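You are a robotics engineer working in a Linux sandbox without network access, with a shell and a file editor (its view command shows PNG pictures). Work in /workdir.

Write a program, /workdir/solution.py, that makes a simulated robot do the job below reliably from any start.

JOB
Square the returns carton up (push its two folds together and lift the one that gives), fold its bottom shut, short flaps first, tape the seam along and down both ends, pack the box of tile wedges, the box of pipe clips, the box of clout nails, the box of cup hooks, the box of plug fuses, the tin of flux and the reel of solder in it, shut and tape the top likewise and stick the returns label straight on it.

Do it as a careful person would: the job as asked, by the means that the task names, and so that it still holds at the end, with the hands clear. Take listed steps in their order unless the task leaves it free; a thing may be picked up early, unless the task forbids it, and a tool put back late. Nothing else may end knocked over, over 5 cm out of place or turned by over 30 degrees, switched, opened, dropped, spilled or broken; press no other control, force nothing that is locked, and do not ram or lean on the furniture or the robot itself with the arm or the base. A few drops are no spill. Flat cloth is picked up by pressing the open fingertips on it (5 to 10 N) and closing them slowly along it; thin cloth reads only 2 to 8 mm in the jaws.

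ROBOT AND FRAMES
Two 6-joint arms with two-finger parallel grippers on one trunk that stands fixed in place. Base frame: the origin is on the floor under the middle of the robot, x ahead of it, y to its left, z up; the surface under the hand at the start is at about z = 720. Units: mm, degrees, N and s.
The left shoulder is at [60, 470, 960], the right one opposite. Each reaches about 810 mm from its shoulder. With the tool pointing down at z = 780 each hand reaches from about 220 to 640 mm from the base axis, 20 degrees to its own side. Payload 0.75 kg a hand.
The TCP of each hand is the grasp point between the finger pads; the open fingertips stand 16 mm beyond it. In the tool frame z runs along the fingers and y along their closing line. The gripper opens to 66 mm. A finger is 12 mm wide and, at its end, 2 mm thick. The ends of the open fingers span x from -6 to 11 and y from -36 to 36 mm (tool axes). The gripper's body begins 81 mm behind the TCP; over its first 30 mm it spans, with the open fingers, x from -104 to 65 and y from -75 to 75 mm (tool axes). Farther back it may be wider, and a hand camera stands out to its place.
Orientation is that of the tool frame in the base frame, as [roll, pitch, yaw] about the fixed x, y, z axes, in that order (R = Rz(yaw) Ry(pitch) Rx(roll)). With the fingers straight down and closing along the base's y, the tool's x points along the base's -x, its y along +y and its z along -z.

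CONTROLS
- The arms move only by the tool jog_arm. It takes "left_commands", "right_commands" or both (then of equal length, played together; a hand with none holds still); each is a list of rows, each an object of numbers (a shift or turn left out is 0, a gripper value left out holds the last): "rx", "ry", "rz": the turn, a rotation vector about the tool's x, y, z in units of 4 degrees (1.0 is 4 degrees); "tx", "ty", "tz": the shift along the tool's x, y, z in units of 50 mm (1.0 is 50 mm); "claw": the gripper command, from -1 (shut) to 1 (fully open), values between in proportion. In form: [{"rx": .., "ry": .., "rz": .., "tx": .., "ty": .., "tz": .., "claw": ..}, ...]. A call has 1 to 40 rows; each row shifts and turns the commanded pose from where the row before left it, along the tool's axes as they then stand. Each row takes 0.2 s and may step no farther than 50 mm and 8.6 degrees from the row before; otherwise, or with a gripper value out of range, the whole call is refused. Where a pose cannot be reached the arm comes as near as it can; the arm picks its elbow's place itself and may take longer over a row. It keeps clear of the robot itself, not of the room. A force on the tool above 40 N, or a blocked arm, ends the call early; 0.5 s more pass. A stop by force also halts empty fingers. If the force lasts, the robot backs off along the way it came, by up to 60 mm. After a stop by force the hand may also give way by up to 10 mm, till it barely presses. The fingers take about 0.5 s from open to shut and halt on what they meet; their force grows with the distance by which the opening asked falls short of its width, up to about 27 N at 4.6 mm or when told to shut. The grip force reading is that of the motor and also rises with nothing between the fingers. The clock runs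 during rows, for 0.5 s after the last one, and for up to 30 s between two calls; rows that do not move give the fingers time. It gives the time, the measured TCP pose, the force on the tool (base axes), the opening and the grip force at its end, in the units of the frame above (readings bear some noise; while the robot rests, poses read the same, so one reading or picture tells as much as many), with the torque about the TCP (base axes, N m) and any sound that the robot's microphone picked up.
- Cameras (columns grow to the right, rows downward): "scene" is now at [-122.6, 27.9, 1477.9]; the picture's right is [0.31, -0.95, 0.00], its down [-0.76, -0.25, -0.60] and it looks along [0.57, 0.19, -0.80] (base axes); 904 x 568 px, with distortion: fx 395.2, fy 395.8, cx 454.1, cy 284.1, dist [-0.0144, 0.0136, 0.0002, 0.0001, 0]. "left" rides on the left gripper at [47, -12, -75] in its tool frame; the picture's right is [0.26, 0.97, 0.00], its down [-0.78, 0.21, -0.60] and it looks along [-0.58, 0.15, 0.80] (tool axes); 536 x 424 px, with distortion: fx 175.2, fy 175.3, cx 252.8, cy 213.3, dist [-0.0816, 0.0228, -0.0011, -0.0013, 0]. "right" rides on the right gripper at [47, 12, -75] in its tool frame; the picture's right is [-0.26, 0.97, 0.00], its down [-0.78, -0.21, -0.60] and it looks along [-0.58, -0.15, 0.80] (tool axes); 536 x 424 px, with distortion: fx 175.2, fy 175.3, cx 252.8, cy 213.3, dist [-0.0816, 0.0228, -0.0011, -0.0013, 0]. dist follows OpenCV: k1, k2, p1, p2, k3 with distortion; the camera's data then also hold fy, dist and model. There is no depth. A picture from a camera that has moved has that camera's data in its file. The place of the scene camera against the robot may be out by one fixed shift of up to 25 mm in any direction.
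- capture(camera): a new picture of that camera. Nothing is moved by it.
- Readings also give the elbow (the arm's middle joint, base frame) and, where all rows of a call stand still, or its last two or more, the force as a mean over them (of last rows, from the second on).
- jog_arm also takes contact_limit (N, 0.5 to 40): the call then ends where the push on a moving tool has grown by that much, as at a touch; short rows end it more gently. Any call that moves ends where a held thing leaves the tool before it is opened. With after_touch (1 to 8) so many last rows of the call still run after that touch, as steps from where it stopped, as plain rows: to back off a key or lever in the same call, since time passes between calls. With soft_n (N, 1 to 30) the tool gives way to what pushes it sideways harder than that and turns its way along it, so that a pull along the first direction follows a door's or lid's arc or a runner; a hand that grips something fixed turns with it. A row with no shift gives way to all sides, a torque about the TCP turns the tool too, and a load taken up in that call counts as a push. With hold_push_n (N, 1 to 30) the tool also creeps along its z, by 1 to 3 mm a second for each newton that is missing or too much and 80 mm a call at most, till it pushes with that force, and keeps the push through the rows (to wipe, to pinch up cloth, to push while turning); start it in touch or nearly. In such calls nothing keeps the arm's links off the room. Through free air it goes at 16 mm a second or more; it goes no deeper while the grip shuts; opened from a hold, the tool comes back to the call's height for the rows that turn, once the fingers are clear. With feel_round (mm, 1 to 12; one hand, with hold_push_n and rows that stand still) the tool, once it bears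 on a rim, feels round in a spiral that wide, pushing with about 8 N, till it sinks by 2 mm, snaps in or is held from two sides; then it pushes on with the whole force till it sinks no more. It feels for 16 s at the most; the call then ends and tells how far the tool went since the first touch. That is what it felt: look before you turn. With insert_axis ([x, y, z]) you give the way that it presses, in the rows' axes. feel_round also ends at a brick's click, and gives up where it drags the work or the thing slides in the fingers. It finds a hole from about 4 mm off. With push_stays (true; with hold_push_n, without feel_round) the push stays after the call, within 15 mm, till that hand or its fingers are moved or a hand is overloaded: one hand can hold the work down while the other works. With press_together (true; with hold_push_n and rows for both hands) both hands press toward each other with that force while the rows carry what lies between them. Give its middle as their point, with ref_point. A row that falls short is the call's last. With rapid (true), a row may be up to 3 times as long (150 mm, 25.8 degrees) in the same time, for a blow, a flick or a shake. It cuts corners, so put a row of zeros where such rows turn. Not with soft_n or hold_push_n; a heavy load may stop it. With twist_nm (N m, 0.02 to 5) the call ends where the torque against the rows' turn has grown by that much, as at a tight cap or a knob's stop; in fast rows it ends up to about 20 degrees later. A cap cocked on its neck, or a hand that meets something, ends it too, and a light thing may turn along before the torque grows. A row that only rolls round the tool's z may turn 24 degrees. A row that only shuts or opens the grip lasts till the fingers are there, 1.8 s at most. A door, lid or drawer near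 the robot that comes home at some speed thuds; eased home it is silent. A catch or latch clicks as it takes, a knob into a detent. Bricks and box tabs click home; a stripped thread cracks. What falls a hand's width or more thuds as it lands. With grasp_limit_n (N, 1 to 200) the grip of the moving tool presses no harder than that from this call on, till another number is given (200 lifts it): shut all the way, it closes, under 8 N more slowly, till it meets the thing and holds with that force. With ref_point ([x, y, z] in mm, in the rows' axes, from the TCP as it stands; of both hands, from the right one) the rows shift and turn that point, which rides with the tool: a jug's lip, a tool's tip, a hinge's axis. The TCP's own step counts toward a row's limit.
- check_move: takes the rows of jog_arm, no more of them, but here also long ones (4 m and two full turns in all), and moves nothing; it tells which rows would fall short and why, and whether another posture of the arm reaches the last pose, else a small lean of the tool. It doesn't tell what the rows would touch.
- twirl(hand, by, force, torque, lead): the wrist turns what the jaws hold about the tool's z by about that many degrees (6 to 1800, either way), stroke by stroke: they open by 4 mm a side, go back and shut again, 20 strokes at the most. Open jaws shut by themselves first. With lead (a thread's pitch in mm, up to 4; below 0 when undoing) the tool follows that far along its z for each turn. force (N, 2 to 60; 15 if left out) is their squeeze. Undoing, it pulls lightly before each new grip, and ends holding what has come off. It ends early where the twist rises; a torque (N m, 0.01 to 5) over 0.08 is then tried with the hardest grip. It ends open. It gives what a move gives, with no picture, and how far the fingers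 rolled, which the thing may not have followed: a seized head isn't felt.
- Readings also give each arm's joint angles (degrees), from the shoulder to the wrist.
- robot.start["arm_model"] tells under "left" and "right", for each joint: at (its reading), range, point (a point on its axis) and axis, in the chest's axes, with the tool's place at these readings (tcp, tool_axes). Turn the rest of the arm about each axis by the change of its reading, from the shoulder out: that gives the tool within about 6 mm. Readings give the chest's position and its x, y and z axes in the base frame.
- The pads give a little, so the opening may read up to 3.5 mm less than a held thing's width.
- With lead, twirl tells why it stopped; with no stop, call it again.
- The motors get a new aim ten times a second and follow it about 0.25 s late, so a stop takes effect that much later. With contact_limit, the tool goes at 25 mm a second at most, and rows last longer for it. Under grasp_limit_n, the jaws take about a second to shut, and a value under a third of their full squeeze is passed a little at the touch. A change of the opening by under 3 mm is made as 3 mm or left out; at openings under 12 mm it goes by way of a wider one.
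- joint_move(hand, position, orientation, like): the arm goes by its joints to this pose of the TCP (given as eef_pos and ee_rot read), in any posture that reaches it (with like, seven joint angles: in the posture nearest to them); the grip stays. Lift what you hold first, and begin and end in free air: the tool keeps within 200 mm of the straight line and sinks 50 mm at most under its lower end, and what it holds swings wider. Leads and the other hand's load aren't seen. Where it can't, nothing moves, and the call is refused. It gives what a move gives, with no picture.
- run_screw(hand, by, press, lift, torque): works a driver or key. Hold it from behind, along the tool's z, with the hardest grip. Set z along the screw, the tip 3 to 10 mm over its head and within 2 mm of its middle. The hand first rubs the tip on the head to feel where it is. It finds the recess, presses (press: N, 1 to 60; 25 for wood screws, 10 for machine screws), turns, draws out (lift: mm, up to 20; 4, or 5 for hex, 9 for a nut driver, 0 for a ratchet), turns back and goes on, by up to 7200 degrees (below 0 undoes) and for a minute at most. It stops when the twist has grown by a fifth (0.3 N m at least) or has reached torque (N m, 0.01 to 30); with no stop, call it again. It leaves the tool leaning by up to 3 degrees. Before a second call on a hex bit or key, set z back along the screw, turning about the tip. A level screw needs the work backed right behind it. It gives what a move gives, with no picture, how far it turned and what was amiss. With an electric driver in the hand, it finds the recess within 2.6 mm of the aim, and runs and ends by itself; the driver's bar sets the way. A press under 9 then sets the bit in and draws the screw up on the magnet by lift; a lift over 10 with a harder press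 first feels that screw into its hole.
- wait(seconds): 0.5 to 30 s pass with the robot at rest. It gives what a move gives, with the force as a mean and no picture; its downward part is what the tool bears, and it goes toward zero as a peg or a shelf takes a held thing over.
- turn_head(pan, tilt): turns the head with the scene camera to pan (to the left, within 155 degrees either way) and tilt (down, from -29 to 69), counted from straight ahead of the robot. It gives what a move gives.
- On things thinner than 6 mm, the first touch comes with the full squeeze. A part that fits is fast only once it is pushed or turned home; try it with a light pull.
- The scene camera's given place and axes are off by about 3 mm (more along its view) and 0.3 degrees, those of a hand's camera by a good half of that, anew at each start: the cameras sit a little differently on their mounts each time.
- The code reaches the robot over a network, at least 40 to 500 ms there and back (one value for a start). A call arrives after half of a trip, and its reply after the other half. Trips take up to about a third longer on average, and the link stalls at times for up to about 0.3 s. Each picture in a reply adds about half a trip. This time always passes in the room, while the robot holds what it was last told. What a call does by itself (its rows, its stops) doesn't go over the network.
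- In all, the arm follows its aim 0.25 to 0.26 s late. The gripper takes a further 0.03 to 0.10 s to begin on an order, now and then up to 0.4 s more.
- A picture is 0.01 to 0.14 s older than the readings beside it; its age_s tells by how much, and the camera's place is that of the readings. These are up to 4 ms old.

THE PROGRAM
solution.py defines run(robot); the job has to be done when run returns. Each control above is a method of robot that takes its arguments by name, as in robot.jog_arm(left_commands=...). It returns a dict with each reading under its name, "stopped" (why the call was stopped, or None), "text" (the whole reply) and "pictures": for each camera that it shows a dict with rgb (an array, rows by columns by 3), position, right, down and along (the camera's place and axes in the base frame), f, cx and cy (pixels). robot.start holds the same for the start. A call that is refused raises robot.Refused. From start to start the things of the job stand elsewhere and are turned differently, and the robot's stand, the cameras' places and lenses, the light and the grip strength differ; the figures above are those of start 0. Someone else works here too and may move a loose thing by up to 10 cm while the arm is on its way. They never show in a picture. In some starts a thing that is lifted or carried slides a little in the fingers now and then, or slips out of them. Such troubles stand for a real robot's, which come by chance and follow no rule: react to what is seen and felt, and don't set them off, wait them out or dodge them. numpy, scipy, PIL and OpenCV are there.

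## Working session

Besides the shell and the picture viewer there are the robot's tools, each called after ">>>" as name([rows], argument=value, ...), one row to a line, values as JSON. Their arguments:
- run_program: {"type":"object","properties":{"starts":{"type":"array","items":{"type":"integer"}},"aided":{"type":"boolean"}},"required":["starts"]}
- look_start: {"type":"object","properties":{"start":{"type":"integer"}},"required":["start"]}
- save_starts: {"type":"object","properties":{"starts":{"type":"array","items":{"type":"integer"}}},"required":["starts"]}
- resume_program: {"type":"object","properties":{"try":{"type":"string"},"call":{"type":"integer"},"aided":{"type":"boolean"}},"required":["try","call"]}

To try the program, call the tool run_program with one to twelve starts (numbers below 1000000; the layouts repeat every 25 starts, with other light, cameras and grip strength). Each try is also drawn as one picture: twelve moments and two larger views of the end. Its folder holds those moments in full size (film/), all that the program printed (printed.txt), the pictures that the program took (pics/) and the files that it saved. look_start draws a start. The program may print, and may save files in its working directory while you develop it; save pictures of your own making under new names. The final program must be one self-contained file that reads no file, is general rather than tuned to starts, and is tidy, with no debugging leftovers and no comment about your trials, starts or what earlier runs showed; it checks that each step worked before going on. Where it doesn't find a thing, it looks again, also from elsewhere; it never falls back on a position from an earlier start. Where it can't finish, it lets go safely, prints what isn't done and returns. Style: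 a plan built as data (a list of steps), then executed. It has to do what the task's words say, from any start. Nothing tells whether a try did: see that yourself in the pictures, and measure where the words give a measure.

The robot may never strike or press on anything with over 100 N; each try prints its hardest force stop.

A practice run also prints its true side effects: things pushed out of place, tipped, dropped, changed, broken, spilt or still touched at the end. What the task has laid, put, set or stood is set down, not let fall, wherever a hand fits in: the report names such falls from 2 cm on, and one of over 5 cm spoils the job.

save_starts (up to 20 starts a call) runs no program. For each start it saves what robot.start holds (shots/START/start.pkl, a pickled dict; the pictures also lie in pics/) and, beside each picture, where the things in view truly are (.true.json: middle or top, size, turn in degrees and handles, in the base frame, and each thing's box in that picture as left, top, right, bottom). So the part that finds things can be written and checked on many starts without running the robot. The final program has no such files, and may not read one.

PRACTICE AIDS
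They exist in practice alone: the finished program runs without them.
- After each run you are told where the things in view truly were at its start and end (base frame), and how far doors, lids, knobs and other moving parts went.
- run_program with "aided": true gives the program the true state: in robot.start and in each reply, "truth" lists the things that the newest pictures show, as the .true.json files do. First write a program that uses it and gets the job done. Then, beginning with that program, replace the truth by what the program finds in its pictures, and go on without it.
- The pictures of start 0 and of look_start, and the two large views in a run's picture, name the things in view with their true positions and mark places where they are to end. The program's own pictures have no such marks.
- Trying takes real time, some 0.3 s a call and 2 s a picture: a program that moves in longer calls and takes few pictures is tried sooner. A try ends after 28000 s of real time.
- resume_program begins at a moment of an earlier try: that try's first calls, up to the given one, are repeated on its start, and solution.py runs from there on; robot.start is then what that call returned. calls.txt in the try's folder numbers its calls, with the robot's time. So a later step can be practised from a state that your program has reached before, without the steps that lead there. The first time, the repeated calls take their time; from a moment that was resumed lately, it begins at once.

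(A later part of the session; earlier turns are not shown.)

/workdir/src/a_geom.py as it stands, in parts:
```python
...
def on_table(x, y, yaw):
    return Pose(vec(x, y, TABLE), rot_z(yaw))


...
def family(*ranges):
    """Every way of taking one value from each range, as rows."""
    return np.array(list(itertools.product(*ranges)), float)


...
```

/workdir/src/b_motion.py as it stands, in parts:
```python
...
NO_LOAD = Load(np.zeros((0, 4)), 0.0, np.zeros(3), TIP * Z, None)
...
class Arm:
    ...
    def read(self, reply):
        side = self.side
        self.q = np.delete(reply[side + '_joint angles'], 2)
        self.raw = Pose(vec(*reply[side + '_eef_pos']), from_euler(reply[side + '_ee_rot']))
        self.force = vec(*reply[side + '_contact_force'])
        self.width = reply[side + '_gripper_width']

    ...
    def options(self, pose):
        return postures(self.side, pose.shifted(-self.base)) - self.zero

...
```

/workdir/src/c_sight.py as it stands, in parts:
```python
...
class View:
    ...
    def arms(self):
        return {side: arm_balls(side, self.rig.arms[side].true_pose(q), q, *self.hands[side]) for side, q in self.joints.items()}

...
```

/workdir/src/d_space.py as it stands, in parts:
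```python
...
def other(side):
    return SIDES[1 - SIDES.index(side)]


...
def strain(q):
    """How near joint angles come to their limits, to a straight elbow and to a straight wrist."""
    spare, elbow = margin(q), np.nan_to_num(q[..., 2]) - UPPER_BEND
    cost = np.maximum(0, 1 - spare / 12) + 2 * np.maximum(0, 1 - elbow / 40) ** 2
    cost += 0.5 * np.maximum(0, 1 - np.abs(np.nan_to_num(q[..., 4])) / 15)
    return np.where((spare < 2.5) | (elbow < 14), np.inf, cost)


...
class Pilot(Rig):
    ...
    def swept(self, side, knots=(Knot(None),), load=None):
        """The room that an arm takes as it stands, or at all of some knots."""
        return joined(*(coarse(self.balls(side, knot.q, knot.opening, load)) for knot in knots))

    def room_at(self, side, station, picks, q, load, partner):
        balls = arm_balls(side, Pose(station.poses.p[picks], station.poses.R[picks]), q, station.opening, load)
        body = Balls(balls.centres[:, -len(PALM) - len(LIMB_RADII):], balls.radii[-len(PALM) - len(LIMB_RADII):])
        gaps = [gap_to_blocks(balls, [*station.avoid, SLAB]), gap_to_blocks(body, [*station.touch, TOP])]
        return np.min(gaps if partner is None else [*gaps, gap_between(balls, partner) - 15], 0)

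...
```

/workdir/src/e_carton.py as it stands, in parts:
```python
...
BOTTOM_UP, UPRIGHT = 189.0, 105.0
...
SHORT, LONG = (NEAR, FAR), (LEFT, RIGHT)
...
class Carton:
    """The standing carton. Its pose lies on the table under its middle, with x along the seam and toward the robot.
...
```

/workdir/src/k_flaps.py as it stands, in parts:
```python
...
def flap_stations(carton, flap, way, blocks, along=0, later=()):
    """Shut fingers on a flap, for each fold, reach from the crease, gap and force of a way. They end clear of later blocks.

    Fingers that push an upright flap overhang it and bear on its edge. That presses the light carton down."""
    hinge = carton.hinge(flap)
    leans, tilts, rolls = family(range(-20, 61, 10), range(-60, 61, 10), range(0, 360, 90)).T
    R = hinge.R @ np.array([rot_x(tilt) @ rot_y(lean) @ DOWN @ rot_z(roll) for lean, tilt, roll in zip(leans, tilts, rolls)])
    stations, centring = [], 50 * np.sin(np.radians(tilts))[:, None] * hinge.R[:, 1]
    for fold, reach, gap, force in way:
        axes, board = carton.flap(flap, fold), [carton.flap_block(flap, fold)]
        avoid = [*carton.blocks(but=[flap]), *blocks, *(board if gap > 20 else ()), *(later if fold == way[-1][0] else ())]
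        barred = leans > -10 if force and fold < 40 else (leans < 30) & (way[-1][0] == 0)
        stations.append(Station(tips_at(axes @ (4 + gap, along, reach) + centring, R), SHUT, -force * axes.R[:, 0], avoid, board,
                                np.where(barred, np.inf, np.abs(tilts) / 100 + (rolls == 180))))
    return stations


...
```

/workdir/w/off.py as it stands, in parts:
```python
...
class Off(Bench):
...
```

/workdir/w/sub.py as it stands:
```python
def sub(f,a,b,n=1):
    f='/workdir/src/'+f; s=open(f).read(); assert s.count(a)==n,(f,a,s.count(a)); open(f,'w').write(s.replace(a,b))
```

```bash
cd /workdir; cat src/b_motion.py; cat w/t10.py; cat w/off.py
```

```text
# ---------------------------------------------------------------- moving the arms

STIFFNESS = vec(75, 265, 227, 80, 150, 12)
# How far each joint rests from its aim: by its load, by friction and by friction under load; and the doubt in that.
LAG = np.array([[0, 0.08, 0.04, 0.3, 0.15, 0], [0.12, 0.2, 0.1, 0.25, 0.2, 0.2], [0, 0.07, 0.09, 0, 0, 0]]).T
LAG_DOUBT = np.array([[0.01, 0.08, 0.06, 0.6, 0.5, 0.01], [0.08] * 6, [0.01, 0.03, 0.03, 0.01, 0.01, 0.01]]).T
OPEN, SHUT = 66.0, 0.0
NO_PUSH = np.zeros(3)
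Way = namedtuple('Way', 'pose opening push', defaults=(None, NO_PUSH))
Knot = namedtuple('Knot', 'q opening push', defaults=(None, NO_PUSH))
Load = namedtuple('Load', 'balls weight centre point up')
NO_LOAD = Load(np.zeros((0, 4)), 0.0, np.zeros(3), TIP * Z, None)


def gravity_torques(side, q):
    k = links(side, q)
    fore = unit(k.wrist - k.elbow)
    masses = [(0.8, (SHOULDER[side] + k.elbow) / 2, 2), (0.45, k.elbow + 120 * fore, 3),
              (0.35, k.wrist - 40 * fore, 4), (0.8, k.wrist + 85 * k.tool.R[:, 2], 6)]
    origins = [SHOULDER[side], SHOULDER[side], k.elbow, k.wrist, k.wrist, k.wrist]
    out = np.zeros(6)
    for mass, at, joints in masses:
        for i in range(joints):
            arm, axis = at - origins[i], k.axes[i]
            out[i] += 9.81e-3 * mass * (arm[0] * axis[1] - arm[1] * axis[0])
    return out


def lag_terms(side, q, drag):
    weight = gravity_torques(side, q)
    return np.column_stack([weight, -drag, -drag * np.abs(weight)])


def across(orders):
    """Joint aims of the arms (row, arm, joint), changed so that a wrist passes its straight posture in one pure step.

    Returns them without the first, and the row that each stems from."""
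    orders[..., 4] = np.copysign(np.maximum(np.abs(orders[..., 4]), 2), orders[..., 4])
    out, stems = [], []
    for i, (a, b) in enumerate(zip(orders, orders[1:])):
        passing = a[:, 4] * b[:, 4] < 0
        for end in (a, b) if passing.any() else ():
            out.append((a + b) / 2)
            out[-1][passing, 4] = np.copysign(2, end[passing, 4])
        out.append(b)
        stems += [i] * (len(out) - len(stems))
    return np.array(out), stems


class Arm:
    """One arm: turns true tool poses into commands and readings into true poses."""

    def __init__(self, side):
        self.side = side
        self.zero, self.base, self.mount = np.zeros(6), np.zeros(3), np.zeros(6)
        self.sent = self.order = self.aim = self.q = None
        self.lag, self.rests, self.exact = LAG.copy(), [], False
        self.load, self.borne, self.held, self.trail = NO_LOAD, 0.0, None, []
        self.drag, self.push, self.opening = np.zeros(6), np.zeros(3), OPEN

    def read(self, reply):
        side = self.side
        self.q = np.delete(reply[side + '_joint angles'], 2)
        self.raw = Pose(vec(*reply[side + '_eef_pos']), from_euler(reply[side + '_ee_rot']))
        self.force = vec(*reply[side + '_contact_force'])
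        self.width = reply[side + '_gripper_width']

    def restart(self):
        """Takes the measured pose for the commanded one, as the robot does after a stop."""
        self.sent, self.order, self.aim, self.exact = self.raw, self.q, self.q, False
        self.drag, self.push = np.zeros(6), np.zeros(3)

    def true_pose(self, q):
        return links(self.side, q + self.zero).tool.shifted(self.base)

    @property
    def pose(self):
        return self.true_pose(self.q)

    @property
    def goal(self):
        return self.true_pose(self.aim)

    def options(self, pose):
        return postures(self.side, pose.shifted(-self.base)) - self.zero

    def solve(self, pose, near):
        q = min(self.options(pose), key=lambda a: np.abs(a - near).sum())
        if margin(q) < 1:
            raise OutOfReach(f'the {self.side} hand cannot reach {pose.p.round()}')
        return q

    def learn(self):
        """Refits the joints' lag to where the arm has come to rest in free air."""
        if self.borne or abs(self.q[4]) < 12 or self.q[2] < 35 or np.abs(self.q - self.order).max() > 4:
            return
        self.rests.append((lag_terms(self.side, self.q, self.drag), self.q - self.order))
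        terms, errors = map(np.array, zip(*self.rests))
        for i in range(6):
            prior = (0.3 / LAG_DOUBT[i]) ** 2
            self.lag[i] = np.linalg.solve(terms[:, i].T @ terms[:, i] + np.diag(prior),
                                          terms[:, i].T @ errors[:, i] + prior * LAG[i])

    def head_for(self, knot):
        """The joint aims that make the soft joints stand at a knot while the tool bears its load and pushes."""
        self.drag = np.clip(self.drag + (knot.q - self.aim) / 0.4, -1, 1)
        self.aim, self.push = knot.q, knot.push
        self.borne += np.clip(self.load.weight - self.borne, -1.5, 1.5)
        R, lift = links(self.side, self.aim).tool.R, self.borne * Z
        torque = np.cross(R @ self.load.point, self.push) + np.cross(R @ self.load.centre, lift)
        give = np.degrees(jacobian(self.side, self.aim).T @ np.append(self.push + lift, torque) / 1000 / STIFFNESS)
        order = self.aim + give - (self.lag * lag_terms(self.side, self.aim, self.drag)).sum(1)
        order[2] = max(order[2], UPPER_BEND + 6)
        return np.clip(order, LIMITS[:, 0] + 0.5, LIMITS[:, 1] - 0.5)

    def row(self, order, opening):
        """The row for jog_arm that leads on to the given joint aims."""
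        delta = self.sent.inverse() @ links(self.side, order).tool
        turn = to_rotvec(delta.R)
        part = min(1, 49.5 / (norm(delta.p) + 1e-9), 8.55 / (norm(turn) + 1e-9))
        shift, turn = part * delta.p, part * turn
        self.sent, self.order = self.sent @ Pose(shift, from_rotvec(turn)), order
        row = dict(zip(('tx', 'ty', 'tz', 'rx', 'ry', 'rz'), [*(shift / 50).tolist(), *(turn / 4).tolist()]))
        if opening is not None:
            row['claw'], self.opening = claw(opening), opening
        return row


def slack(knots):
    """Knots that leave the jaws as they are and do not push."""
    return [Knot(knot.q) for knot in knots]


def moved(side, knots, shift):
    """Knots with the tool shifted a little."""
    def move(q):
        slopes = jacobian(side, q) * np.repeat((1, 200), 3)[:, None]
        return q + np.degrees(np.linalg.solve(slopes.T @ slopes + 100 * np.eye(6), shift @ slopes[:3]))

    return [knot._replace(q=move(knot.q)) for knot in knots]


def claw(opening):
    return float(2 * opening / OPEN - 1)


class Rig:
    """The robot with both arms."""

    def __init__(self, robot):
        self.robot = robot
        self.arms = {side: Arm(side) for side in SIDES}
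        self.left, self.right = self.arms['left'], self.arms['right']
        self.head_shift, self.head_mount, self.whites, self.heard = np.zeros(3), np.zeros(6), {}, ''
        for arm in self.arms.values():
            arm.read(robot.start)
            arm.restart()

    def call(self, control, **arguments):
        reply = getattr(self.robot, control)(**arguments)
        if 'left_eef_pos' in reply:
            for arm in self.arms.values():
                arm.read(reply)
        self.heard += reply.get('heard') or ''
        return reply

    def move(self, step=30, turn=6, **ways):
        """Takes one or both hands straight to a pose or Way each."""
        ways = {side: way if isinstance(way, Way) else Way(way) for side, way in ways.items()}
        count = max(max(norm(way.pose.p - self.arms[side].goal.p) / 25, way.pose.angle_to(self.arms[side].goal) / 8, 1)
                    for side, way in ways.items())
        knots = {}
        for side, way in ways.items():
            arm = self.arms[side]
            knots[side] = [Knot(arm.aim)]
            for f in np.linspace(0, 1, math.ceil(count) + 1)[1:]:
                q = arm.solve(arm.goal.toward(way.pose, f), knots[side][-1].q)
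                knots[side].append(Knot(q, way.opening, arm.push + f * (way.push - arm.push)))
        self.follow(step, turn, **{side: run[1:] for side, run in knots.items()})

    def follow(self, step=30, turn=6, **knots):
        """Takes one or both arms through Knots, side by side, at most step mm and turn degrees in a row."""
        rows = {side: [] for side in knots}
        last = {side: Knot(self.arms[side].aim, None, self.arms[side].push) for side in knots}
        for pair in zip(*knots.values()):
            target = dict(zip(knots, pair))
            count = max(self.rows_needed(side, last[side], knot, step, turn) for side, knot in target.items())
            for side, (q, opening, push) in target.items():
                rows[side] += [Knot(last[side].q + f * (q - last[side].q), opening,
                                    last[side].push + f * (push - last[side].push)) for f in np.arange(1, count + 1) / count]
            last = target
        self.play(rows)

    @staticmethod
    def rows_needed(side, a, b, step, turn):
        poses = [links(side, q).tool for q in np.linspace(a.q, b.q, 5)]
        pace = max(max(norm(u.p - v.p) / step, u.angle_to(v) / turn) for u, v in zip(poses, poses[1:]))
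        return math.ceil(max(4 * pace, np.abs(b.q - a.q).max() / 8, norm(b.push - a.push) / 5, 1) - 0.05)

    def play(self, knots, tries=3):
        """Sends one row for each knot. An arm that sticks at its straight wrist goes on from there."""
        arms = [self.arms[side] for side in knots]
        for arm in arms:
            arm.trail += [knot.q for knot in knots[arm.side]]
        orders = [[arm.order] + [arm.head_for(knot) for knot in knots[arm.side]] for arm in arms]
        orders, stems = across(np.array(orders).swapaxes(0, 1))
        for start in range(0, len(orders), 40):
            rows = list(zip(orders, stems))[start:start + 40]
            reply = self.call('jog_arm', **{arm.side + '_commands': [arm.row(order[i], knots[arm.side][stem].opening)
                                                                    for order, stem in rows] for i, arm in enumerate(arms)})
            short = [text for key, text in reply.items() if 'out of reach' in key]
            if not reply['stopped'] and not short:
                continue
            for arm in arms:
                arm.restart()
            if reply['stopped'] or tries == 1 or all(abs(arm.q[4]) > 5 for arm in arms):
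                raise Trouble(reply['stopped'] or 'an arm fell short at ' + short[0])
            stem = rows[int(re.search(r'\d+', short[0]).group()) - 1][1]
            return self.play({side: run[stem:] for side, run in knots.items()}, tries - 1)

    def pin(self, side):
        """Tells the robot an arm's present aim outright, so that it is known exactly again."""
        arm = self.arms[side]
        pose = links(side, arm.order).tool
        self.call('joint_move', hand=side, position=pose.p.tolist(), orientation=to_euler(pose.R),
                  like=np.insert(arm.order, 2, 0).tolist())
        arm.sent, arm.exact = pose, True

    def grip(self, **openings):
        """Sets the jaws' openings while the hands stay as they are."""
        self.call('jog_arm', **{side + '_commands': [{'claw': claw(opening)}] for side, opening in openings.items()})
        for side, opening in openings.items():
            self.arms[side].opening = opening

import sys; sys.argv=sys.argv[:1]
exec(open('/workdir/w/off.py').read().rsplit("if __name__",1)[0])
fam=family(range(-20, 61, 10), range(-60, 61, 10), range(0,360,90))
class O(Off):
    def reach_for(s,*ps):
        for p in ps: print('  ',p.side,'%.2f %.1f'%(p.cost,p.room),'roll',fam[p.picks[0]][2],' '.join(','.join('%d'%v for v in fam[i][:2]) for i in p.picks),'elbow',[int(k.q[2]-UPPER_BEND) for k in p.knots[2::3]],'q5',[int(k.q[4]) for k in p.knots[2::3]])
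        Bench.reach_for(s,*ps)
for pose,top in [((389,-82,165),BOTTOM_UP),((415,-80,165),BOTTOM_UP),((412,-55,152),UPRIGHT),((425,-60,156),UPRIGHT)]:
    b=O(Fake); b.calls=b.rows=b.pics=0; b.noise=0; b.rng=np.random.default_rng(0); b.guards=[]; b.carton=Carton(on_table(*pose),top); print(pose)
    try: (fold_bottom if top==BOTTOM_UP else fold_top)(b)
    except Trouble as e: print(e)
# offline run of the whole plan on a kinematic robot with perfect (noisy) sight: off.py STARTS [noise] [last step]
import sys,time,traceback,builtins
exec(open('/workdir/w/lay.py').read().split("if __name__")[0])
S7=pickle.load(open('/workdir/shots/7/start.pkl','rb'))
LAY=pickle.load(open('/workdir/w/layouts.pk','rb'))
class Fake:
    class Refused(Exception): pass
    start=S7
class Off(Bench):
    def call(s,control,**k): s.calls+=1; s.heard+='rip snap'; return {'stopped':None}
    def play(s,knots,tries=3):
        s.calls+=1; s.rows+=len(next(iter(knots.values()))); s.heard+='rip'
        for side,run in knots.items():
            a=s.arms[side]; a.trail+=[k.q for k in run]; a.q=a.aim=a.order=run[-1].q; a.push=run[-1].push
            for k in run:
                if k.opening is not None: a.opening=k.opening
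    def pin(s,side): s.arms[side].exact=True
    def grip(s,**k):
        for side,o in k.items():
            a=s.arms[side]; a.opening=a.width=o; tip=a.goal@(TIP*Z)
            if o==0:
                for w in s.loose():
                    if norm(w.pose.p-tip)<30: a.width=w.size[1]-2
                if s.gun.pose and norm(s.gun.pose@(60,0,7)-tip)<10: a.width=22
    def capture(s,c): s.pics+=1
    def review(s,*t): s.look(); s.follow_carton(None)
    def follow_carton(s,v,shaped=False):
        c=s.carton
        if getattr(c,'seen',None) is not c.pose:
            if hasattr(c,'seen') or not isinstance(c,Tube): c.pose=c.pose@slid(*(s.rng.uniform(-1,1,3)*s.noise*(1,1,.35)))
            c.seen=c.pose
    def sight_carton(s,v,pose=None,shaped=False): return Fit(s.carton.pose,(53,53),1,1,1)
    def check_from_hand(s,t,side): s.pics+=1
    def find(s,t,v): return False
    def find_again(s,t,v): pass
    def plan(s,side,st,**k):
        p=Bench.plan(s,side,st,**k); s.last=p; return p
    def reach_for(s,*ps):
        s.worst=max(s.worst,*(p.cost for p in ps)); Bench.reach_for(s,*ps)
def survey_(b):
    L=LAY[b.start]; b.carton=Tube(on_table(*L['carton']),2); b.gun.pose=on_table(*L['gun']); b.label.pose=on_table(*L['label'])
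    for w in b.wares: w.pose=on_table(*L[w.name])
    take_stock(b)
def tape_cover(*a): return 1
def stuck_label(b): b.look(); return Fit(b.carton.pose@Pose(vec(0,40,105),np.eye(3)),(),1,1,1)
_convey,_drag=convey,drag
def convey(b,w,g,r):
    b.ev+=f"{'p' if r<len(g.give) else 'T'}{b.wares.index(w)}{g.side[0]}{g.cost:.1f} "; _convey(b,w,g,r)
def drag(b,w,room):
    p=w.pose; r=_drag(b,w,room)
    if w.pose is not p: b.ev+=f'D{b.wares.index(w)} '
    return r
def one(start,noise=0,last=99,verbose=False):
    b=Off(Fake); b.start=start; b.calls=b.rows=b.pics=0; b.noise=noise; b.rng=np.random.default_rng(start+100*int(noise)); b.ev=''; t=time.process_time(); b.hist=[]
    for i,st in enumerate(PLAN[:last+1]):
        b.worst=0; p0=b.carton and b.carton.pose
        try:
            (survey_ if i==0 else st.act)(b)
            if st.act is square: b.look(); b.follow_carton(None)
            elif i: st.check(b)
        except Trouble as e:
            b.ev+=f'FAIL[{i} {st.words}: {e}]'
            if verbose: traceback.print_exc()
            break
        if st.act is lay_out and b.carton.pose is not p0: b.ev+='K(%d,%d,%d) '%(*(b.carton.pose.p-p0.p)[:2],yaw_of(b.carton.pose)-yaw_of(p0))
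        if b.worst>2.5 and 'pack' not in st.words: b.ev+=f'!{i}:{b.worst:.1f} '
        b.hist.append([w.pose for w in b.wares])
    print(start,b.ev,f'| {b.rows*.2+b.calls*.6:.0f}s {b.pics}pics cpu{time.process_time()-t:.0f}',flush=True); return b
if __name__=='__main__':
    starts=eval(sys.argv[1]); starts=[starts] if isinstance(starts,int) else list(starts); a=[float(sys.argv[2]) if len(sys.argv)>2 else 0,int(sys.argv[3]) if len(sys.argv)>3 else 99]
    if len(starts)==1: one(starts[0],*a,True)
    else:
        import multiprocessing as mp
        def job(s):
            try: one(s,*a)
            except Exception: print(s,traceback.format_exc()[-600:])
        with mp.Pool(2) as P: P.map(job,starts,1)
```

```bash
cd /workdir; cat src/h_bench.py src/z_plan.py; cat src/dev.py w/b.sh
```

```text
# ---------------------------------------------------------------- the things on the table

class Thing:
    """A thing on the table: its looks, the boxes that it fills, the hand on its side and where to search for it."""

    def __init__(self, name, parts, boxes, side, area, yaws):
        self.name, self.parts, self.boxes, self.side, self.area, self.yaws = name, parts, boxes, side, area, yaws
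        self.middle = np.concatenate([part.points for part in parts]).mean(0)
        self.pose, self.setting = None, parts

    def blocks(self, pose=None):
        return [block(pose or self.pose, low, high) for low, high in self.boxes]


class Ware(Thing):
    """One of the things to pack. Its pose lies under its middle, with x along its length."""

    def __init__(self, name, size, looks, paint):
        self.size, self.round, self.slot = vec(*size), looks is not box_parts, None
        half = self.size / 2 * (0.9 if self.round else 1)
        super().__init__(name, looks(size, paint), [((-half[0], -half[1], 0), (half[0], half[1], size[2]))], 'left',
                         ((170, -340), (780, 520)), range(0, 180, 15))
        self.grip, self.opening = max(size[2] - 20, 9), min(size[1] + 16, OPEN)
        self.setting = amid_table(self.parts)


WARES = [('box of tile wedges', (75, 50, 36), box_parts, 'yellow'), ('box of pipe clips', (75, 48, 34), box_parts, 'blue'),
         ('box of clout nails', (70, 45, 32), box_parts, 'orange'), ('box of cup hooks', (70, 45, 28), box_parts, 'green'),
         ('box of plug fuses', (60, 40, 22), box_parts, 'purple'), ('tin of flux', (52, 52, 34), tin_parts, 'red'),
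         ('reel of solder', (52, 52, 28), reel_parts, 'dark')]
REST = vec(0, -20, 112, 0, 88, 0)
HAND_CAMERA = vec(47, 0, -75)
POOR = 0.12


class Bench(Pilot):
    """The robot and what it has seen on its table."""

    def __init__(self, robot):
        super().__init__(robot)
        self.wares = [Ware(*row) for row in WARES]
        self.gun = Thing('tape gun', GUN_PARTS, [((-60, -12, 0), (80, 12, 45)), ((76, -30, 0), (188, 80, 56)),
                                                 ((180, -48, 0), (249, 10, 56))],
                         'right', ((140, -700), (640, -160)), range(-48, 49, 6))
        self.label = Thing('returns label', LABEL_PARTS, [((-57, -60, 0), (84, 60, LABEL_LIFT + 1))],
                           'right', ((400, -620), (820, -60)), range(-54, 55, 6))
        self.carton = self.reserved = self.gun_home = None
        self.low, self.high = vec(175, -900), vec(700, 900)
        self.guards = [block(WORLD, (175, -900, TABLE), (900, 900, 815)), block(WORLD, (690, -600, TABLE), (900, 600, 1020))]

    def loose(self, but=None):
        """The wares that lie on the table."""
        return [ware for ware in self.wares if ware.pose and ware.slot is None and ware is not but]

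    def fixtures(self, but=None):
        known = [thing for thing in (self.gun, self.label) if thing.pose and thing is not but]
        return self.guards + [box for thing in known for box in thing.blocks()]

    def things(self, but=None):
        return self.fixtures(but) + [box for ware in self.loose(but) for box in ware.blocks()]

    def obstacles(self, but=None):
        return self.things(but) + ([self.carton.hull()] if self.carton else [])

    def reach_for(self, *paths):
        for path in paths:
            self.approach(path, self.obstacles())

    def rest(self, *sides):
        for side in sides or SIDES:
            self.travel(side, REST, self.obstacles())
            if not self.arms[side].exact and not self.arms[side].load.weight:
                self.pin(side)

    def capture(self, camera):
        return View(self, camera, self.call('capture', camera=camera)['pictures'][camera])

    def look(self):
        """A picture of the table with the arms out of the way."""
        self.rest()
        return self.capture('scene')

    def peek(self, side, point, toward=None):
        """A picture of a point from a hand camera near it, if need be from a given side of it."""
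        poses = []
        for bearing, slope in family(range(0, 360, 30), (35, 55, 80)):
            back = rot_z(bearing) @ rot_y(-slope) @ X
            if toward is None or back @ toward > 0.45:
                turns = [frame(-back, x=X + 0.01) @ rot_z(roll) @ rot_y(45) for roll in range(0, 360, 30)]
                poses += [Pose(point + 230 * back - R @ HAND_CAMERA, R) for R in turns]
        self.reach_for(self.plan(side, [Station(stack(poses), OPEN, NO_PUSH, self.obstacles() + [TOP])], want=30))
        return self.capture(side)

    def look_round(self):
        """Pictures of the whole table from the head and from the hands."""
        views = [self.look()]
        for x, y in ((250, 300), (250, 120), (520, 300), (540, 60), (540, -160), (280, -300)):
            side = 'left' if y > 0 else 'right'
            try:
                views.append(self.peek(side, vec(x, y, TABLE)))
            except OutOfReach:
                continue
            self.rest(side)
        return views

    def sight(self, thing, views, pose=None, slack=6, size=110):
        """How a thing suits the best of some pictures, near a pose or else near where it was last seen."""
        pose = pose or thing.pose
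        return fit(lambda: thing.parts, best_views(views, pose @ thing.middle, 4), pose, slack=slack, size=size)

    def find(self, thing, views):
        """Searches some pictures for a thing. Tells whether it showed."""
        thing.pose = None
        taken, fits = self.obstacles()[len(self.guards):], []
        for pose in search(thing.parts, views, *thing.area, thing.yaws, 20):
            if gap_to_blocks(Balls((pose @ thing.middle)[None], np.zeros(1)), taken) > 12:
                pose = self.sight(thing, views, pose, slack=12, size=70).pose
                patches, _ = patches_for(thing.setting, best_views(views, pose.p, 9), pose, 0, 70)
                fits.append(verdict(patches, thing.setting, pose))
        fits = [f for f in fits if f.seen > 0.3 and f.quality > POOR]
        if fits:
            thing.pose = self.sight(thing, views, max(fits, key=lambda f: f.quality).pose, slack=4).pose
        return bool(fits)

    def find_again(self, thing, view):
        if not self.find(thing, [view]) and not self.find(thing, self.look_round()):
            raise Trouble(f'the {thing.name} is nowhere to be seen')

    def review(self, *things):
        """Looks whether the carton and some things, or else all loose wares, are still where they were."""
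        view = self.look()
        self.follow_carton(view)
        for thing in things or self.loose():
            seen = thing.pose and self.sight(thing, [view])
            if seen and (seen.seen < 0.6 or self.behind_carton(view, thing)):
                continue
            if not seen or seen.quality < POOR:
                self.find_again(thing, view)
            elif norm(seen.pose.p - thing.pose.p) > 6:
                thing.pose = seen.pose
        return view

    def behind_carton(self, view, thing):
        ends = corners(thing.blocks()[0])
        line = ends + np.linspace(0, 0.35, 30)[:, None, None] * (view.pose.p - ends)
        return gap_to_blocks(Balls(line.reshape(-1, 3), np.zeros(1)), [self.carton.hull()]) < 0

    def check_from_hand(self, thing, side):
        """Refits a thing's pose from the hand that hovers at it; one that has gone is forgotten."""
        seen = self.sight(thing, [self.capture(side)], size=150)
        if seen.quality < 0 or norm(seen.pose.p - thing.pose.p) > 25:
            thing.pose = None
            raise Trouble(f'the {thing.name} is not where it was')
        thing.pose = seen.pose

    def sight_carton(self, view, pose=None, shaped=False):
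        """How the carton suits a picture. With shaped, the long flaps' folds are fitted too."""
        carton = self.carton
        if isinstance(carton, Tube):
            return fit(tube_parts, [view], pose or carton.pose, (carton.angle,), size=260)
        shape = [carton.folds[flap] for flap in LONG] if shaped else ()
        return fit(lambda *folds: carton_parts(carton.top, {**carton.folds, **dict(zip(LONG, folds))}), [view],
                   pose or carton.pose, shape, size=260)

    def follow_carton(self, view, shaped=False):
        """Updates the carton from a picture; it may have been shifted."""
        carton = self.carton
        seen = self.sight_carton(view, shaped=shaped)
        if seen.quality < 0.72:
            tries = [self.sight_carton(view, carton.pose @ slid(*shift, 0), shaped) for shift in family((-60, 60), (-60, 60))]
            seen = max([seen, *tries], key=lambda f: f.weight)
        if seen.quality < 0.6:
            raise Trouble('the carton does not look as it should')
        carton.pose = seen.pose
        if isinstance(carton, Tube):
            carton.angle = max(abs(seen.shape[0]), 2)
        else:
            carton.folds.update(zip(LONG, np.clip(seen.shape, 0, 90)))


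# ---------------------------------------------------------------- getting ready

SURVEY = np.array([[25, -10, 145, 70, 45, 15], [-5, -15, 150, 100, 30, -110], [55, 25, 120, 75, -65, -45],
                   [30, -10, 130, 160, 35, 40], [35, 40, 55, 165, -85, 150], [20, 0, 100, 50, 55, 140],
                   [70, 10, 125, -80, 80, 120], [65, 10, 130, -80, 40, 0], [70, 20, 115, -60, 95, -40],
                   [40, 15, 60, -5, 95, 10], [10, 45, 70, 85, 90, -30], [5, -5, 110, -50, 35, -60]], float)


def survey(bench):
    """Calibrates arms and cameras on pictures from many postures, and finds every thing in them."""
    bench.call('turn_head', pan=-5, tilt=52)
    views = [bench.look()]
    for side in SIDES:
        for q in SURVEY:
            bench.travel(side, q, bench.obstacles())
            views.append(bench.capture(side))
        bench.rest(side)
    if calibrate(bench, views, find_matches(views)) < 500:
        raise Trouble('the pictures have too little in common')
    for camera in ('scene', *SIDES):
        bench.whites[camera] = table_colour([view for view in views if view.camera == camera])
    views[0] = bench.look()
    bench.carton = Tube(search(tube_parts(2), views[:1], (220, -240), (560, 160), range(-40, 41, 5), 1)[0], 2)
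    bench.follow_carton(views[0])
    for thing in (bench.label, bench.gun, *bench.wares):
        if not bench.find(thing, [view for view in views if view.camera != other(thing.side)]):
            bench.find_again(thing, views[0])
    level(bench, views)
    take_stock(bench)


def take_stock(bench):
    """Notes how far the table is known to reach, where the leaflet may stand behind it, and the gun's place."""
    spread = np.concatenate([corners(box) for box in bench.obstacles()[len(bench.guards):]])[:, :2]
    bench.low, bench.high = spread.min(0), spread.max(0)
    farthest = max(thing.pose.p[0] for thing in (bench.label, *bench.wares))
    bench.guards = [block(WORLD, (max(farthest + 55, 670), -600, TABLE), (1000, 600, 1020))]
    bench.gun_home = bench.gun.pose


def level(bench, views):
    """Corrects the heights of arms and cameras, so that the wares are seen to stand on the table."""
    close = [view for view in views if view.camera == 'left']
    lift = np.median([fit(lambda up, parts=ware.parts: [part._replace(points=part.points + up * Z) for part in parts],
                          best_views(close, ware.pose @ ware.middle, 7), ware.pose, (0,), slack=6, size=110).shape[0]
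                      for ware in bench.wares])
    for shift in (bench.left.base, bench.right.base, bench.head_shift):
        shift[2] -= np.clip(lift, -8, 8)
    for view in views:
        view.place()
    for thing in (bench.label, bench.gun, *bench.wares):
        thing.pose = bench.sight(thing, [view for view in views if view.camera != other(thing.side)], slack=4).pose


def check_survey(bench):
    bench.review(bench.label, bench.gun, *bench.wares)


def work_sites(bench):
    """Where the carton stands to have its bottom shut, to be packed and to have its top shut."""
    x = bench.low[0] + 125
    packing = on_table(max(x, 345), np.interp(x, (345, 420), (-25, 20)), np.interp(x, (345, 420), (160, 150)))
    return on_table(max(x, 380), -80, 165), packing, on_table(max(x, 412), -55, 152)


# ---------------------------------------------------------------- the plan

Step = namedtuple('Step', 'words act check tries', defaults=(3,))
PLAN = [
    Step('find the things', survey, check_survey),
    Step('clear the working room', clear_table, check_cleared),
    Step('lay the flat carton where it can open', lay_out, check_laid_out, 4),
    Step('square the carton up', square, check_square, 4),
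    Step('stand it bottom up', stand, partial(check_site, number=0)),
    Step('fold the bottom shut', fold_bottom, check_flaps),
    Step('tape the bottom', tape, check_tape, 4),
    Step('turn the carton over', turn_over, partial(check_site, number=1)),
    *(Step(f'pack the {row[0]}', partial(pack, number=i), partial(check_packed, number=i), 5) for i, row in enumerate(WARES)),
    Step('slide the carton clear of the robot', slide_on, partial(check_site, number=2)),
    Step('fold the top shut', fold_top, check_flaps),
    Step('tape the top', tape, check_tape, 4),
    Step('stick the label on', stick_label, check_label),
    Step('press the label down', press_label, check_label_straight, 2),
    Step('leave the tape gun in its place', settle_gun, check_gun),
]


def back_out(bench, side):
    """Takes a hand out of touch: the gun straight up, anything else back the way it came."""
    arm = bench.arms[side]
    if arm.held and arm.width < arm.held.width - 8:
        arm.load, arm.held = NO_LOAD, None
    if not arm.held and arm.load is not LABEL_LOAD and arm.opening == SHUT and arm.width > 1.5:
        bench.grip(**{side: min(arm.width + 16, OPEN)})
    trail = arm.trail[:1 + np.argmin([np.abs(q - arm.aim).sum() for q in arm.trail or [arm.aim]])]
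    if arm.load is GUN_LOAD:
        bench.move(10, right=arm.goal.shifted(max(0, 1000 - arm.goal.p[2], 40) * Z))
    elif trail:
        bench.follow(14, **{side: [Knot(q) for q in trail[::-1]]})


def recover(bench):
    """Gets both hands free and empty after something has gone wrong."""
    for _ in range(3):
        with suppress(Trouble, bench.robot.Refused):
            for side in SIDES[::-1]:
                back_out(bench, side)
            for side in SIDES[::-1]:
                if bench.arms[side].held:
                    bench.rest(other(side))
                    put_back(bench, side)
            return bench.rest()


def carry_out(bench, step):
    """Does a step and checks it, again if need be. Tells whether it worked."""
    for _ in range(step.tries):
        try:
            step.act(bench)
            step.check(bench)
            return True
        except (Trouble, bench.robot.Refused) as trouble:
            print(f'{step.words}: {trouble}')
            recover(bench)
    return False


def give_up(bench):
    """Lets go of whatever a hand still has, low over the table, and takes the hands clear."""
    recover(bench)


def run(robot):
    bench = Bench(robot)
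    for number, step in enumerate(PLAN):
        if not carry_out(bench, step):
            give_up(bench)
            print('Not done:', '; '.join(later.words for later in PLAN[number:]))
            return
    print('The job is done.')

# ======== DEV ONLY
import pickle,base64,time,traceback,io,sys
I_=lambda v:','.join('%d'%round(x) for x in v)
P_=lambda P:I_([*P.p[:2],yaw_of(P)])
def getcal(s): return [s.left.zero,s.left.base,s.left.mount,s.right.zero,s.right.base,s.right.mount,s.head_shift,s.head_mount]
class PK(pickle.Pickler):
    def persistent_id(s,o):
        if isinstance(o,type) and globals().get(o.__name__) is o and o.__module__==Pose.__module__: return o.__name__
        if isinstance(o,Thing): return 'thing:'+o.name
        if isinstance(o,Load):
            for n in('NO_LOAD','GUN_LOAD','LABEL_LOAD'):
                if o is globals()[n]: return n
class UPK(pickle.Unpickler):
    def persistent_load(s,n): return type('F',(),{'__new__':lambda *a:None}) if n=='Fit' else s.things[n[6:]] if n.startswith('thing:') else globals()[n]
class Dev(Bench):
    def __init__(s,robot):
        s.n=0; s.snd=[]; s.log=open('log.txt','w'); s.T={}; s.last=robot.start; s.tag=''; s.first=0
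        if not RESUME: Bench.__init__(s,robot); return
        class R: start=None
        u=UPK(io.BytesIO(base64.b64decode(RESUME))); last=pickle.load(io.BytesIO(base64.b64decode(RESUME0))); R.start=last; Bench.__init__(s,R); s.robot=robot
        u.things={t.name:t for t in(s.gun,s.label,*s.wares)}; st=u.load()
        for h in SIDES: s.arms[h].__dict__.update(st['arms'][h].__dict__)
        for n,d in st['things'].items(): u.things[n].__dict__.update(d)
        s.__dict__.update(st['own']); s.last=last
    def keep(s,i):
        s.first=i; skip=('robot','log','arms','left','right','wares','gun','label','last','lastfit')
        st=dict(arms=s.arms,things={t.name:{k:v for k,v in t.__dict__.items() if k in('pose','slot','last')} for t in(s.gun,s.label,*s.wares)},own={k:v for k,v in s.__dict__.items() if k not in skip})
        f=io.BytesIO(); PK(f).dump(st); pickle.dump((s.n,f.getvalue(),pickle.dumps(s.plain())),open(f'state{i:02d}.pk','wb'))
    def plain(s): return {k:v for k,v in s.last.items() if k not in('pictures','truth','arm_model')}
    def say(s,*a): print(*a,file=s.log,flush=True)
    def call(s,control,**k):
        s.n+=1
        try: r=Bench.call(s,control,**k)
        except s.robot.Refused as e: s.say('   REFUSED',control,str(e)[:200]); raise
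        if 'left_eef_pos' in r: s.last=r
        if r.get('heard'): s.snd.append('heard:'+r['heard'][:60])
        if control=='capture':
            for t in r.get('truth') or []: s.T[t['name']]=dict(t,seen=s.n)
            c=k['camera']; pickle.dump(dict(cal=getcal(s),pic=r['pictures'][c],truth=r.get('truth'),read=s.plain(),whites=dict(s.whites)),open(f'c{s.n:03d}_{c}.pkl','wb'))
            o=[]
            for n,t in s.T.items():
                if t['seen']!=s.n or c!='scene': continue
                if n=='returns carton': o.append(f"C {I_(t['centre'])} y{t['yaw']:.0f} t{t['tilt']}")
                elif 'now' in t: o.append(''.join(w[0] for w in n.split()[2:])+f"={t['now']:.0f}")
            s.say(f'   [{s.n}{c[0]}]',*sorted(o))
        return r
    def show(s,hs):
        snd,s.snd=s.snd,[]; f=sys._getframe(2)
        while f.f_code.co_name in('play','follow','tread','move','approach','reach_for','retreat','grip'): f=f.f_back
        s.say(s.n,s.tag or f.f_code.co_name,*[f"{h[0].upper()} {I_(a.pose.p)} e {I_(a.pose.p-a.goal.p)} r{a.pose.angle_to(a.goal):.0f}{' Q'+I_(a.q-a.aim) if np.abs(a.q-a.aim).max()>8 else ''} F {I_(a.force)} w{a.width:.0f}" for h in hs for a in [s.arms[h]]],*snd); s.tag=''
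    def play(s,rows,tries=3):
        try: Bench.play(s,rows,tries)
        except Trouble as e: s.say('   TROUBLE',str(e)[:150]); s.show(list(rows)); raise
        s.show(list(rows))
    def grip(s,**k): Bench.grip(s,**k); s.tag='grip'; s.show(list(k))
    def true(s,th):
        t=s.T.get('red tape gun' if th is s.gun else th.name)
        if not t or not th.pose: return ''
        P=on_table(*t['handles'][0][:2],t['yaw']) if th is s.gun else on_table(*t['centre'][:2],t['yaw']+90*(th is s.label))
        return 'err '+I_([*(th.pose.p-P.p)[:2],wrap(yaw_of(th.pose)-yaw_of(P),1 if getattr(th,'round',0) else 180)])
    def sight(s,*a,**k): s.lastfit=Bench.sight(s,*a,**k); return s.lastfit
    def check_from_hand(s,th,side):
        was=th.pose
        try: Bench.check_from_hand(s,th,side)
        finally: s.say('   hand sees',th.name,'q%.2f'%s.lastfit.quality,P_(was),'->',P_(s.lastfit.pose),s.true(th))
    def find(s,th,views):
        ok=Bench.find(s,th,views); s.say('   find',th.name,len(views),ok and P_(th.pose)+' q%.2f'%s.lastfit.quality,s.true(th)); return ok
    def sight_carton(s,*a,**k): f=Bench.sight_carton(s,*a,**k); s.say('   carton',P_(s.carton.pose),'->',P_(f.pose),I_(f.shape),'q%.2f'%f.quality); return f
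def _wrap(name,tell):
    f=globals()[name]
    def g(*a,**k): r=f(*a,**k); tell(r,*a); return r
    globals()[name]=g
B=[]
_wrap('tape_cover',lambda r,*a:B[0].say('   cover %.2f'%r))
_wrap('stuck_label',lambda r,*a:B[0].say('   label',I_([*B[0].carton.pose.local(r.pose.p)[:2],wrap(yaw_of(r.pose)-yaw_of(B[0].carton.pose),180)]),'q%.2f'%r.quality))
_wrap('calibrate',lambda r,*a:B[0].say('   calibrated',r))
def run(robot):
    b=Dev(robot); B[:]=[b]; globals()['print']=lambda *a,**k:(__import__('builtins').print(*a,**k),k or b.say('!!',*a))
    try:
        for i,step in list(enumerate(PLAN))[b.first:LAST+1]:
            b.keep(i); b.say(f"== {i} {step.words} n={b.n} t={b.last.get('t',0):.0f} cpu={time.process_time():.0f}")
            if ONCE: step=step._replace(tries=ONCE)
            if not carry_out(b,step): print('FAILED at',i); give_up(b); return
        b.keep(i+1); b.say(f"== end n={b.n} t={b.last.get('t',0):.0f} cpu={time.process_time():.0f}"); print('done')
    except Exception: b.say(traceback.format_exc()[-900:]); print('CRASH',traceback.format_exc()[-200:])
_wrap('feel_table',lambda r,b,p:b.say('   felt',p.side,np.round(b.arms[p.side].base,1)))
def resync(b):
    for a in b.arms.values(): a.read(b.robot.start); a.restart(); a.opening=a.width if a.width>3 else 0
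    b.rest()
#!/bin/bash
# b.sh LAST ONCE [RUNDIR STEP] : build a dev solution.py (stop after step LAST; ONCE=max tries or 0; resume at STEP)
cd /workdir
python3 - "$@" <<'Q'
import sys,pickle,base64,glob,os
a=b=''
if len(sys.argv)>3:
    d=sorted(glob.glob(f'runs/{sys.argv[3]}*'))[-1]; n,a,b=pickle.load(open(f'{d}/state{int(sys.argv[4]):02d}.pk','rb')); a,b=(base64.b64encode(x).decode() for x in(a,b)); print('resume',d[5:],'call',n)
src=''.join(open(f).read() for f in sorted(glob.glob('src/[a-z]_*.py')))+f'\nLAST,ONCE={sys.argv[1]},{sys.argv[2]}\nRESUME={a!r}\nRESUME0={b!r}\n'+open('src/dev.py').read()+(open(os.environ['EXP']).read() if os.environ.get('EXP') else '')
compile(src,'solution.py','exec'); open('solution.py','w').write(src)
Q
python3 - <<'Q'
import os,pickle,runpy
os.chdir('/workdir/w/dry'); G=runpy.run_path('/workdir/solution.py')
class R: start=pickle.load(open('/workdir/shots/7/start.pkl','rb'))
G['Dev'](R)
Q
```

```bash
cd /workdir; export OMP_NUM_THREADS=1 OPENBLAS_NUM_THREADS=1; python3 - <<'E'
exec(open('/workdir/w/sub.py').read())
sub('k_flaps.py',"""        barred = leans > -10 if force and fold < 40 else (leans < 30) & (way[-1][0] == 0)
""","""        aside = way[-1][0] == 0 or flap in LONG and fold == 90
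        barred = leans > -10 if force and fold < 40 else (leans < 30) & aside
""")
sub('k_flaps.py',"np.abs(tilts) / 100 + (rolls == 180))))","np.abs(tilts) / 100 + np.minimum(rolls, 1) * (flap in SHORT))))")
E
python3 w/t10.py
```

```text
(389, -82, 165)
   left 1.13 10.0 roll 0.0 0,0 0,0 -10,10 -10,20 -10,20 0,10 10,0 10,0 10,0 10,0 10,0 0,0 elbow [28, 27, 27, 21] q5 [94, 87, 85, 91]
   right 0.80 7.4 roll 0.0 -10,20 0,20 -10,10 -10,0 -10,0 -10,0 -10,0 -10,0 -10,0 -10,0 -10,0 -10,0 elbow [38, 40, 49, 50] q5 [76, 83, 77, 72]
   right 1.21 22.3 roll 270.0 30,0 30,0 30,0 elbow [102] q5 [43]
   left 1.36 16.7 roll 90.0 0,-10 0,-10 -10,-20 -10,-30 -10,-30 0,-30 10,-20 20,-10 30,0 elbow [24, 36, 39] q5 [89, 69, 68]
the right hand finds no room at [ 345. -130.  964.]
(415, -80, 165)
   left 1.30 5.3 roll 0.0 0,10 0,10 -10,20 -10,20 -10,20 0,20 10,10 20,0 20,0 20,0 20,0 10,0 elbow [36, 35, 38, 33] q5 [83, 76, 73, 79]
   right 0.94 5.6 roll 0.0 -10,30 0,30 -10,20 -10,10 -20,0 -20,0 -20,0 -20,0 -20,0 -20,0 -20,0 -20,0 elbow [40, 41, 49, 50] q5 [67, 77, 71, 67]
   right 1.17 22.3 roll 270.0 30,0 30,0 30,0 elbow [97] q5 [45]
   left 1.78 2.7 roll 90.0 10,-10 0,-20 -10,-30 -10,-30 -10,-40 0,-30 10,-20 20,-10 30,0 elbow [32, 29, 28] q5 [77, 71, 73]
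the right hand finds no room at [ 371. -128.  964.]
(412, -55, 152)
   left 0.85 10.0 roll 0.0 0,0 0,0 -10,10 -10,10 -10,10 0,0 0,0 0,0 0,0 0,0 0,0 0,0 elbow [52, 43, 39, 46] q5 [79, 79, 78, 70]
   right 0.94 3.5 roll 0.0 0,10 0,10 -10,0 -10,0 -10,0 0,0 0,0 0,0 0,-10 0,-10 0,-10 0,0 elbow [47, 49, 42, 54] q5 [74, 76, 85, 70]
   left 1.13 6.8 roll 180.0 0,-10 0,-10 -10,-20 -10,-20 -10,-20 0,-20 10,-20 20,-20 30,-20 elbow [42, 40, 55] q5 [67, 62, 43]
the right hand finds no room at [ 352. -104.  885.]
(425, -60, 156)
   left 0.91 10.0 roll 0.0 0,0 0,0 -10,10 -10,10 -10,10 0,0 0,0 0,0 0,0 0,0 0,0 0,0 elbow [47, 35, 30, 39] q5 [80, 82, 82, 74]
   right 1.00 3.5 roll 0.0 -10,10 0,10 -10,0 -10,0 -10,0 -10,0 0,0 0,0 0,-10 0,-10 0,-10 0,0 elbow [40, 51, 35, 49] q5 [76, 71, 88, 72]
   left 1.12 11.7 roll 180.0 0,-10 0,-10 -10,-20 -10,-30 -10,-30 0,-20 10,-20 20,-20 30,-20 elbow [36, 34, 53] q5 [71, 66, 42]
the right hand finds no room at [ 368. -113.  885.]
```

```bash
cd /workdir; export OMP_NUM_THREADS=1 OPENBLAS_NUM_THREADS=1; cat > w/t11.py <<'E'
import sys; sys.argv=sys.argv[:1]
exec(open('/workdir/w/off.py').read().rsplit("if __name__",1)[0])
fam=family(range(-20, 61, 10), range(-60, 61, 10), range(0,360,90))
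class O(Off):
    def plan(s,side,st,**k):
        try: return Off.plan(s,side,st,**k)
        except OutOfReach:
            part=s.swept(other(side))
            for i,t in enumerate(st):
                q=s.arms[side].options(t.poses); c=(strain(q.reshape(-1,6)).reshape(2,-1)+t.cost); w=c.argmin(0); ok=np.flatnonzero(c.min(0)<np.inf); qq=q[w[ok],ok]
                r0=s.room_at(side,t,ok,qq,NO_LOAD,None); r1=s.room_at(side,t,ok,qq,NO_LOAD,part)
                print(i,len(ok),(r0>0).sum(),(r1>0).sum(),[(tuple(int(v) for v in fam[ok[j]]),int(r1[j])) for j in np.argsort(-r1)[:4]])
            raise
for pose,top in [((389,-82,165),BOTTOM_UP),((412,-55,152),UPRIGHT)]:
    b=O(Fake); b.calls=b.rows=b.pics=0; b.noise=0; b.rng=np.random.default_rng(0); b.guards=[]; b.carton=Carton(on_table(*pose),top); print(pose)
    try: (fold_bottom if top==BOTTOM_UP else fold_top)(b)
    except Trouble as e: print(e)
E
python3 w/t11.py
```

```text
(389, -82, 165)Traceback (most recent call last):
  File "/workdir/w/t11.py", line 16, in <module>
    try: (fold_bottom if top==BOTTOM_UP else fold_top)(b)
         ~~~~~~~~~~~~~~~~~~~~~~~~~~~~~~~~~~~~~~~~~~~~~^^^
  File "/workdir/src/k_flaps.py", line 94, in fold_bottom
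    bench.retreat(*fold_short_flaps(bench, TUCKED))
                   ~~~~~~~~~~~~~~~~^^^^^^^^^^^^^^^
  File "/workdir/src/k_flaps.py", line 58, in fold_short_flaps
    bench.reach_for(*paths)
    ~~~~~~~~~~~~~~~^^^^^^^^
  File "<string>", line 39, in reach_for
AttributeError: 'O' object has no attribute 'worst'
```

```bash
cd /workdir; export OMP_NUM_THREADS=1 OPENBLAS_NUM_THREADS=1; sed -i 's/b.calls=b.rows=b.pics=0;/b.calls=b.rows=b.pics=b.worst=0;/' w/t11.py; python3 w/t11.py
```

```text
(389, -82, 165)
0 464 432 432 [((60, 60, 90), 56), ((60, -60, 90), 56), ((60, -40, 90), 56), ((60, -50, 90), 56)]
1 460 393 388 [((60, -50, 270), 36), ((60, -60, 90), 36), ((60, -50, 90), 36), ((60, -40, 270), 36)]
2 96 56 30 [((-10, 20, 0), 26), ((-10, 0, 0), 25), ((-10, 10, 0), 25), ((-10, -10, 0), 25)]
3 88 60 3 [((-10, 20, 0), 1), ((-10, 0, 0), 0), ((-10, 10, 0), 0), ((-10, 30, 0), 0)]
4 88 65 0 [((-10, 0, 180), -7), ((-10, 60, 0), -8), ((-10, 10, 180), -8), ((-10, -10, 180), -10)]
5 448 395 297 [((40, 0, 90), 49), ((40, 0, 270), 49), ((40, 10, 270), 48), ((40, -10, 90), 48)]
6 448 390 255 [((40, 0, 0), 42), ((40, 0, 90), 40), ((40, 0, 270), 40), ((50, 0, 90), 40)]
7 448 379 229 [((40, 0, 0), 35), ((40, 0, 90), 31), ((40, 0, 270), 31), ((40, 0, 180), 30)]
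8 208 124 124 [((30, 0, 0), 25), ((40, 0, 0), 24), ((30, 10, 0), 24), ((30, -10, 0), 24)]
the right hand finds no room at [ 345. -130.  964.]
(412, -55, 152)
0 468 432 426 [((60, 60, 270), 56), ((60, -60, 90), 56), ((60, 10, 270), 56), ((60, -50, 90), 56)]
1 468 393 382 [((60, -40, 90), 36), ((60, -60, 90), 36), ((60, 40, 90), 36), ((60, 0, 90), 36)]
2 104 56 13 [((-10, -30, 0), 11), ((-10, -20, 0), 8), ((-10, 10, 0), 8), ((-10, 0, 0), 7)]
3 104 64 1 [((-20, -50, 270), 0), ((-20, -40, 0), 0), ((-10, -40, 0), -1), ((-10, -40, 270), -2)]
4 100 68 1 [((-10, -40, 0), 1), ((-10, -40, 90), -1), ((-10, -30, 270), -2), ((-10, -30, 90), -4)]
5 460 402 263 [((50, 0, 270), 47), ((50, 0, 90), 47), ((40, -20, 270), 46), ((50, 10, 90), 46)]
6 456 394 237 [((50, 0, 270), 40), ((50, 0, 90), 40), ((50, 0, 0), 38), ((50, 10, 270), 37)]
7 448 379 213 [((40, 0, 0), 31), ((50, 0, 270), 30), ((50, 0, 90), 30), ((40, 10, 0), 30)]
8 208 124 118 [((40, 0, 0), 24), ((40, 0, 90), 23), ((40, 0, 270), 23), ((40, 10, 0), 22)]
the right hand finds no room at [ 352. -104.  885.]
```

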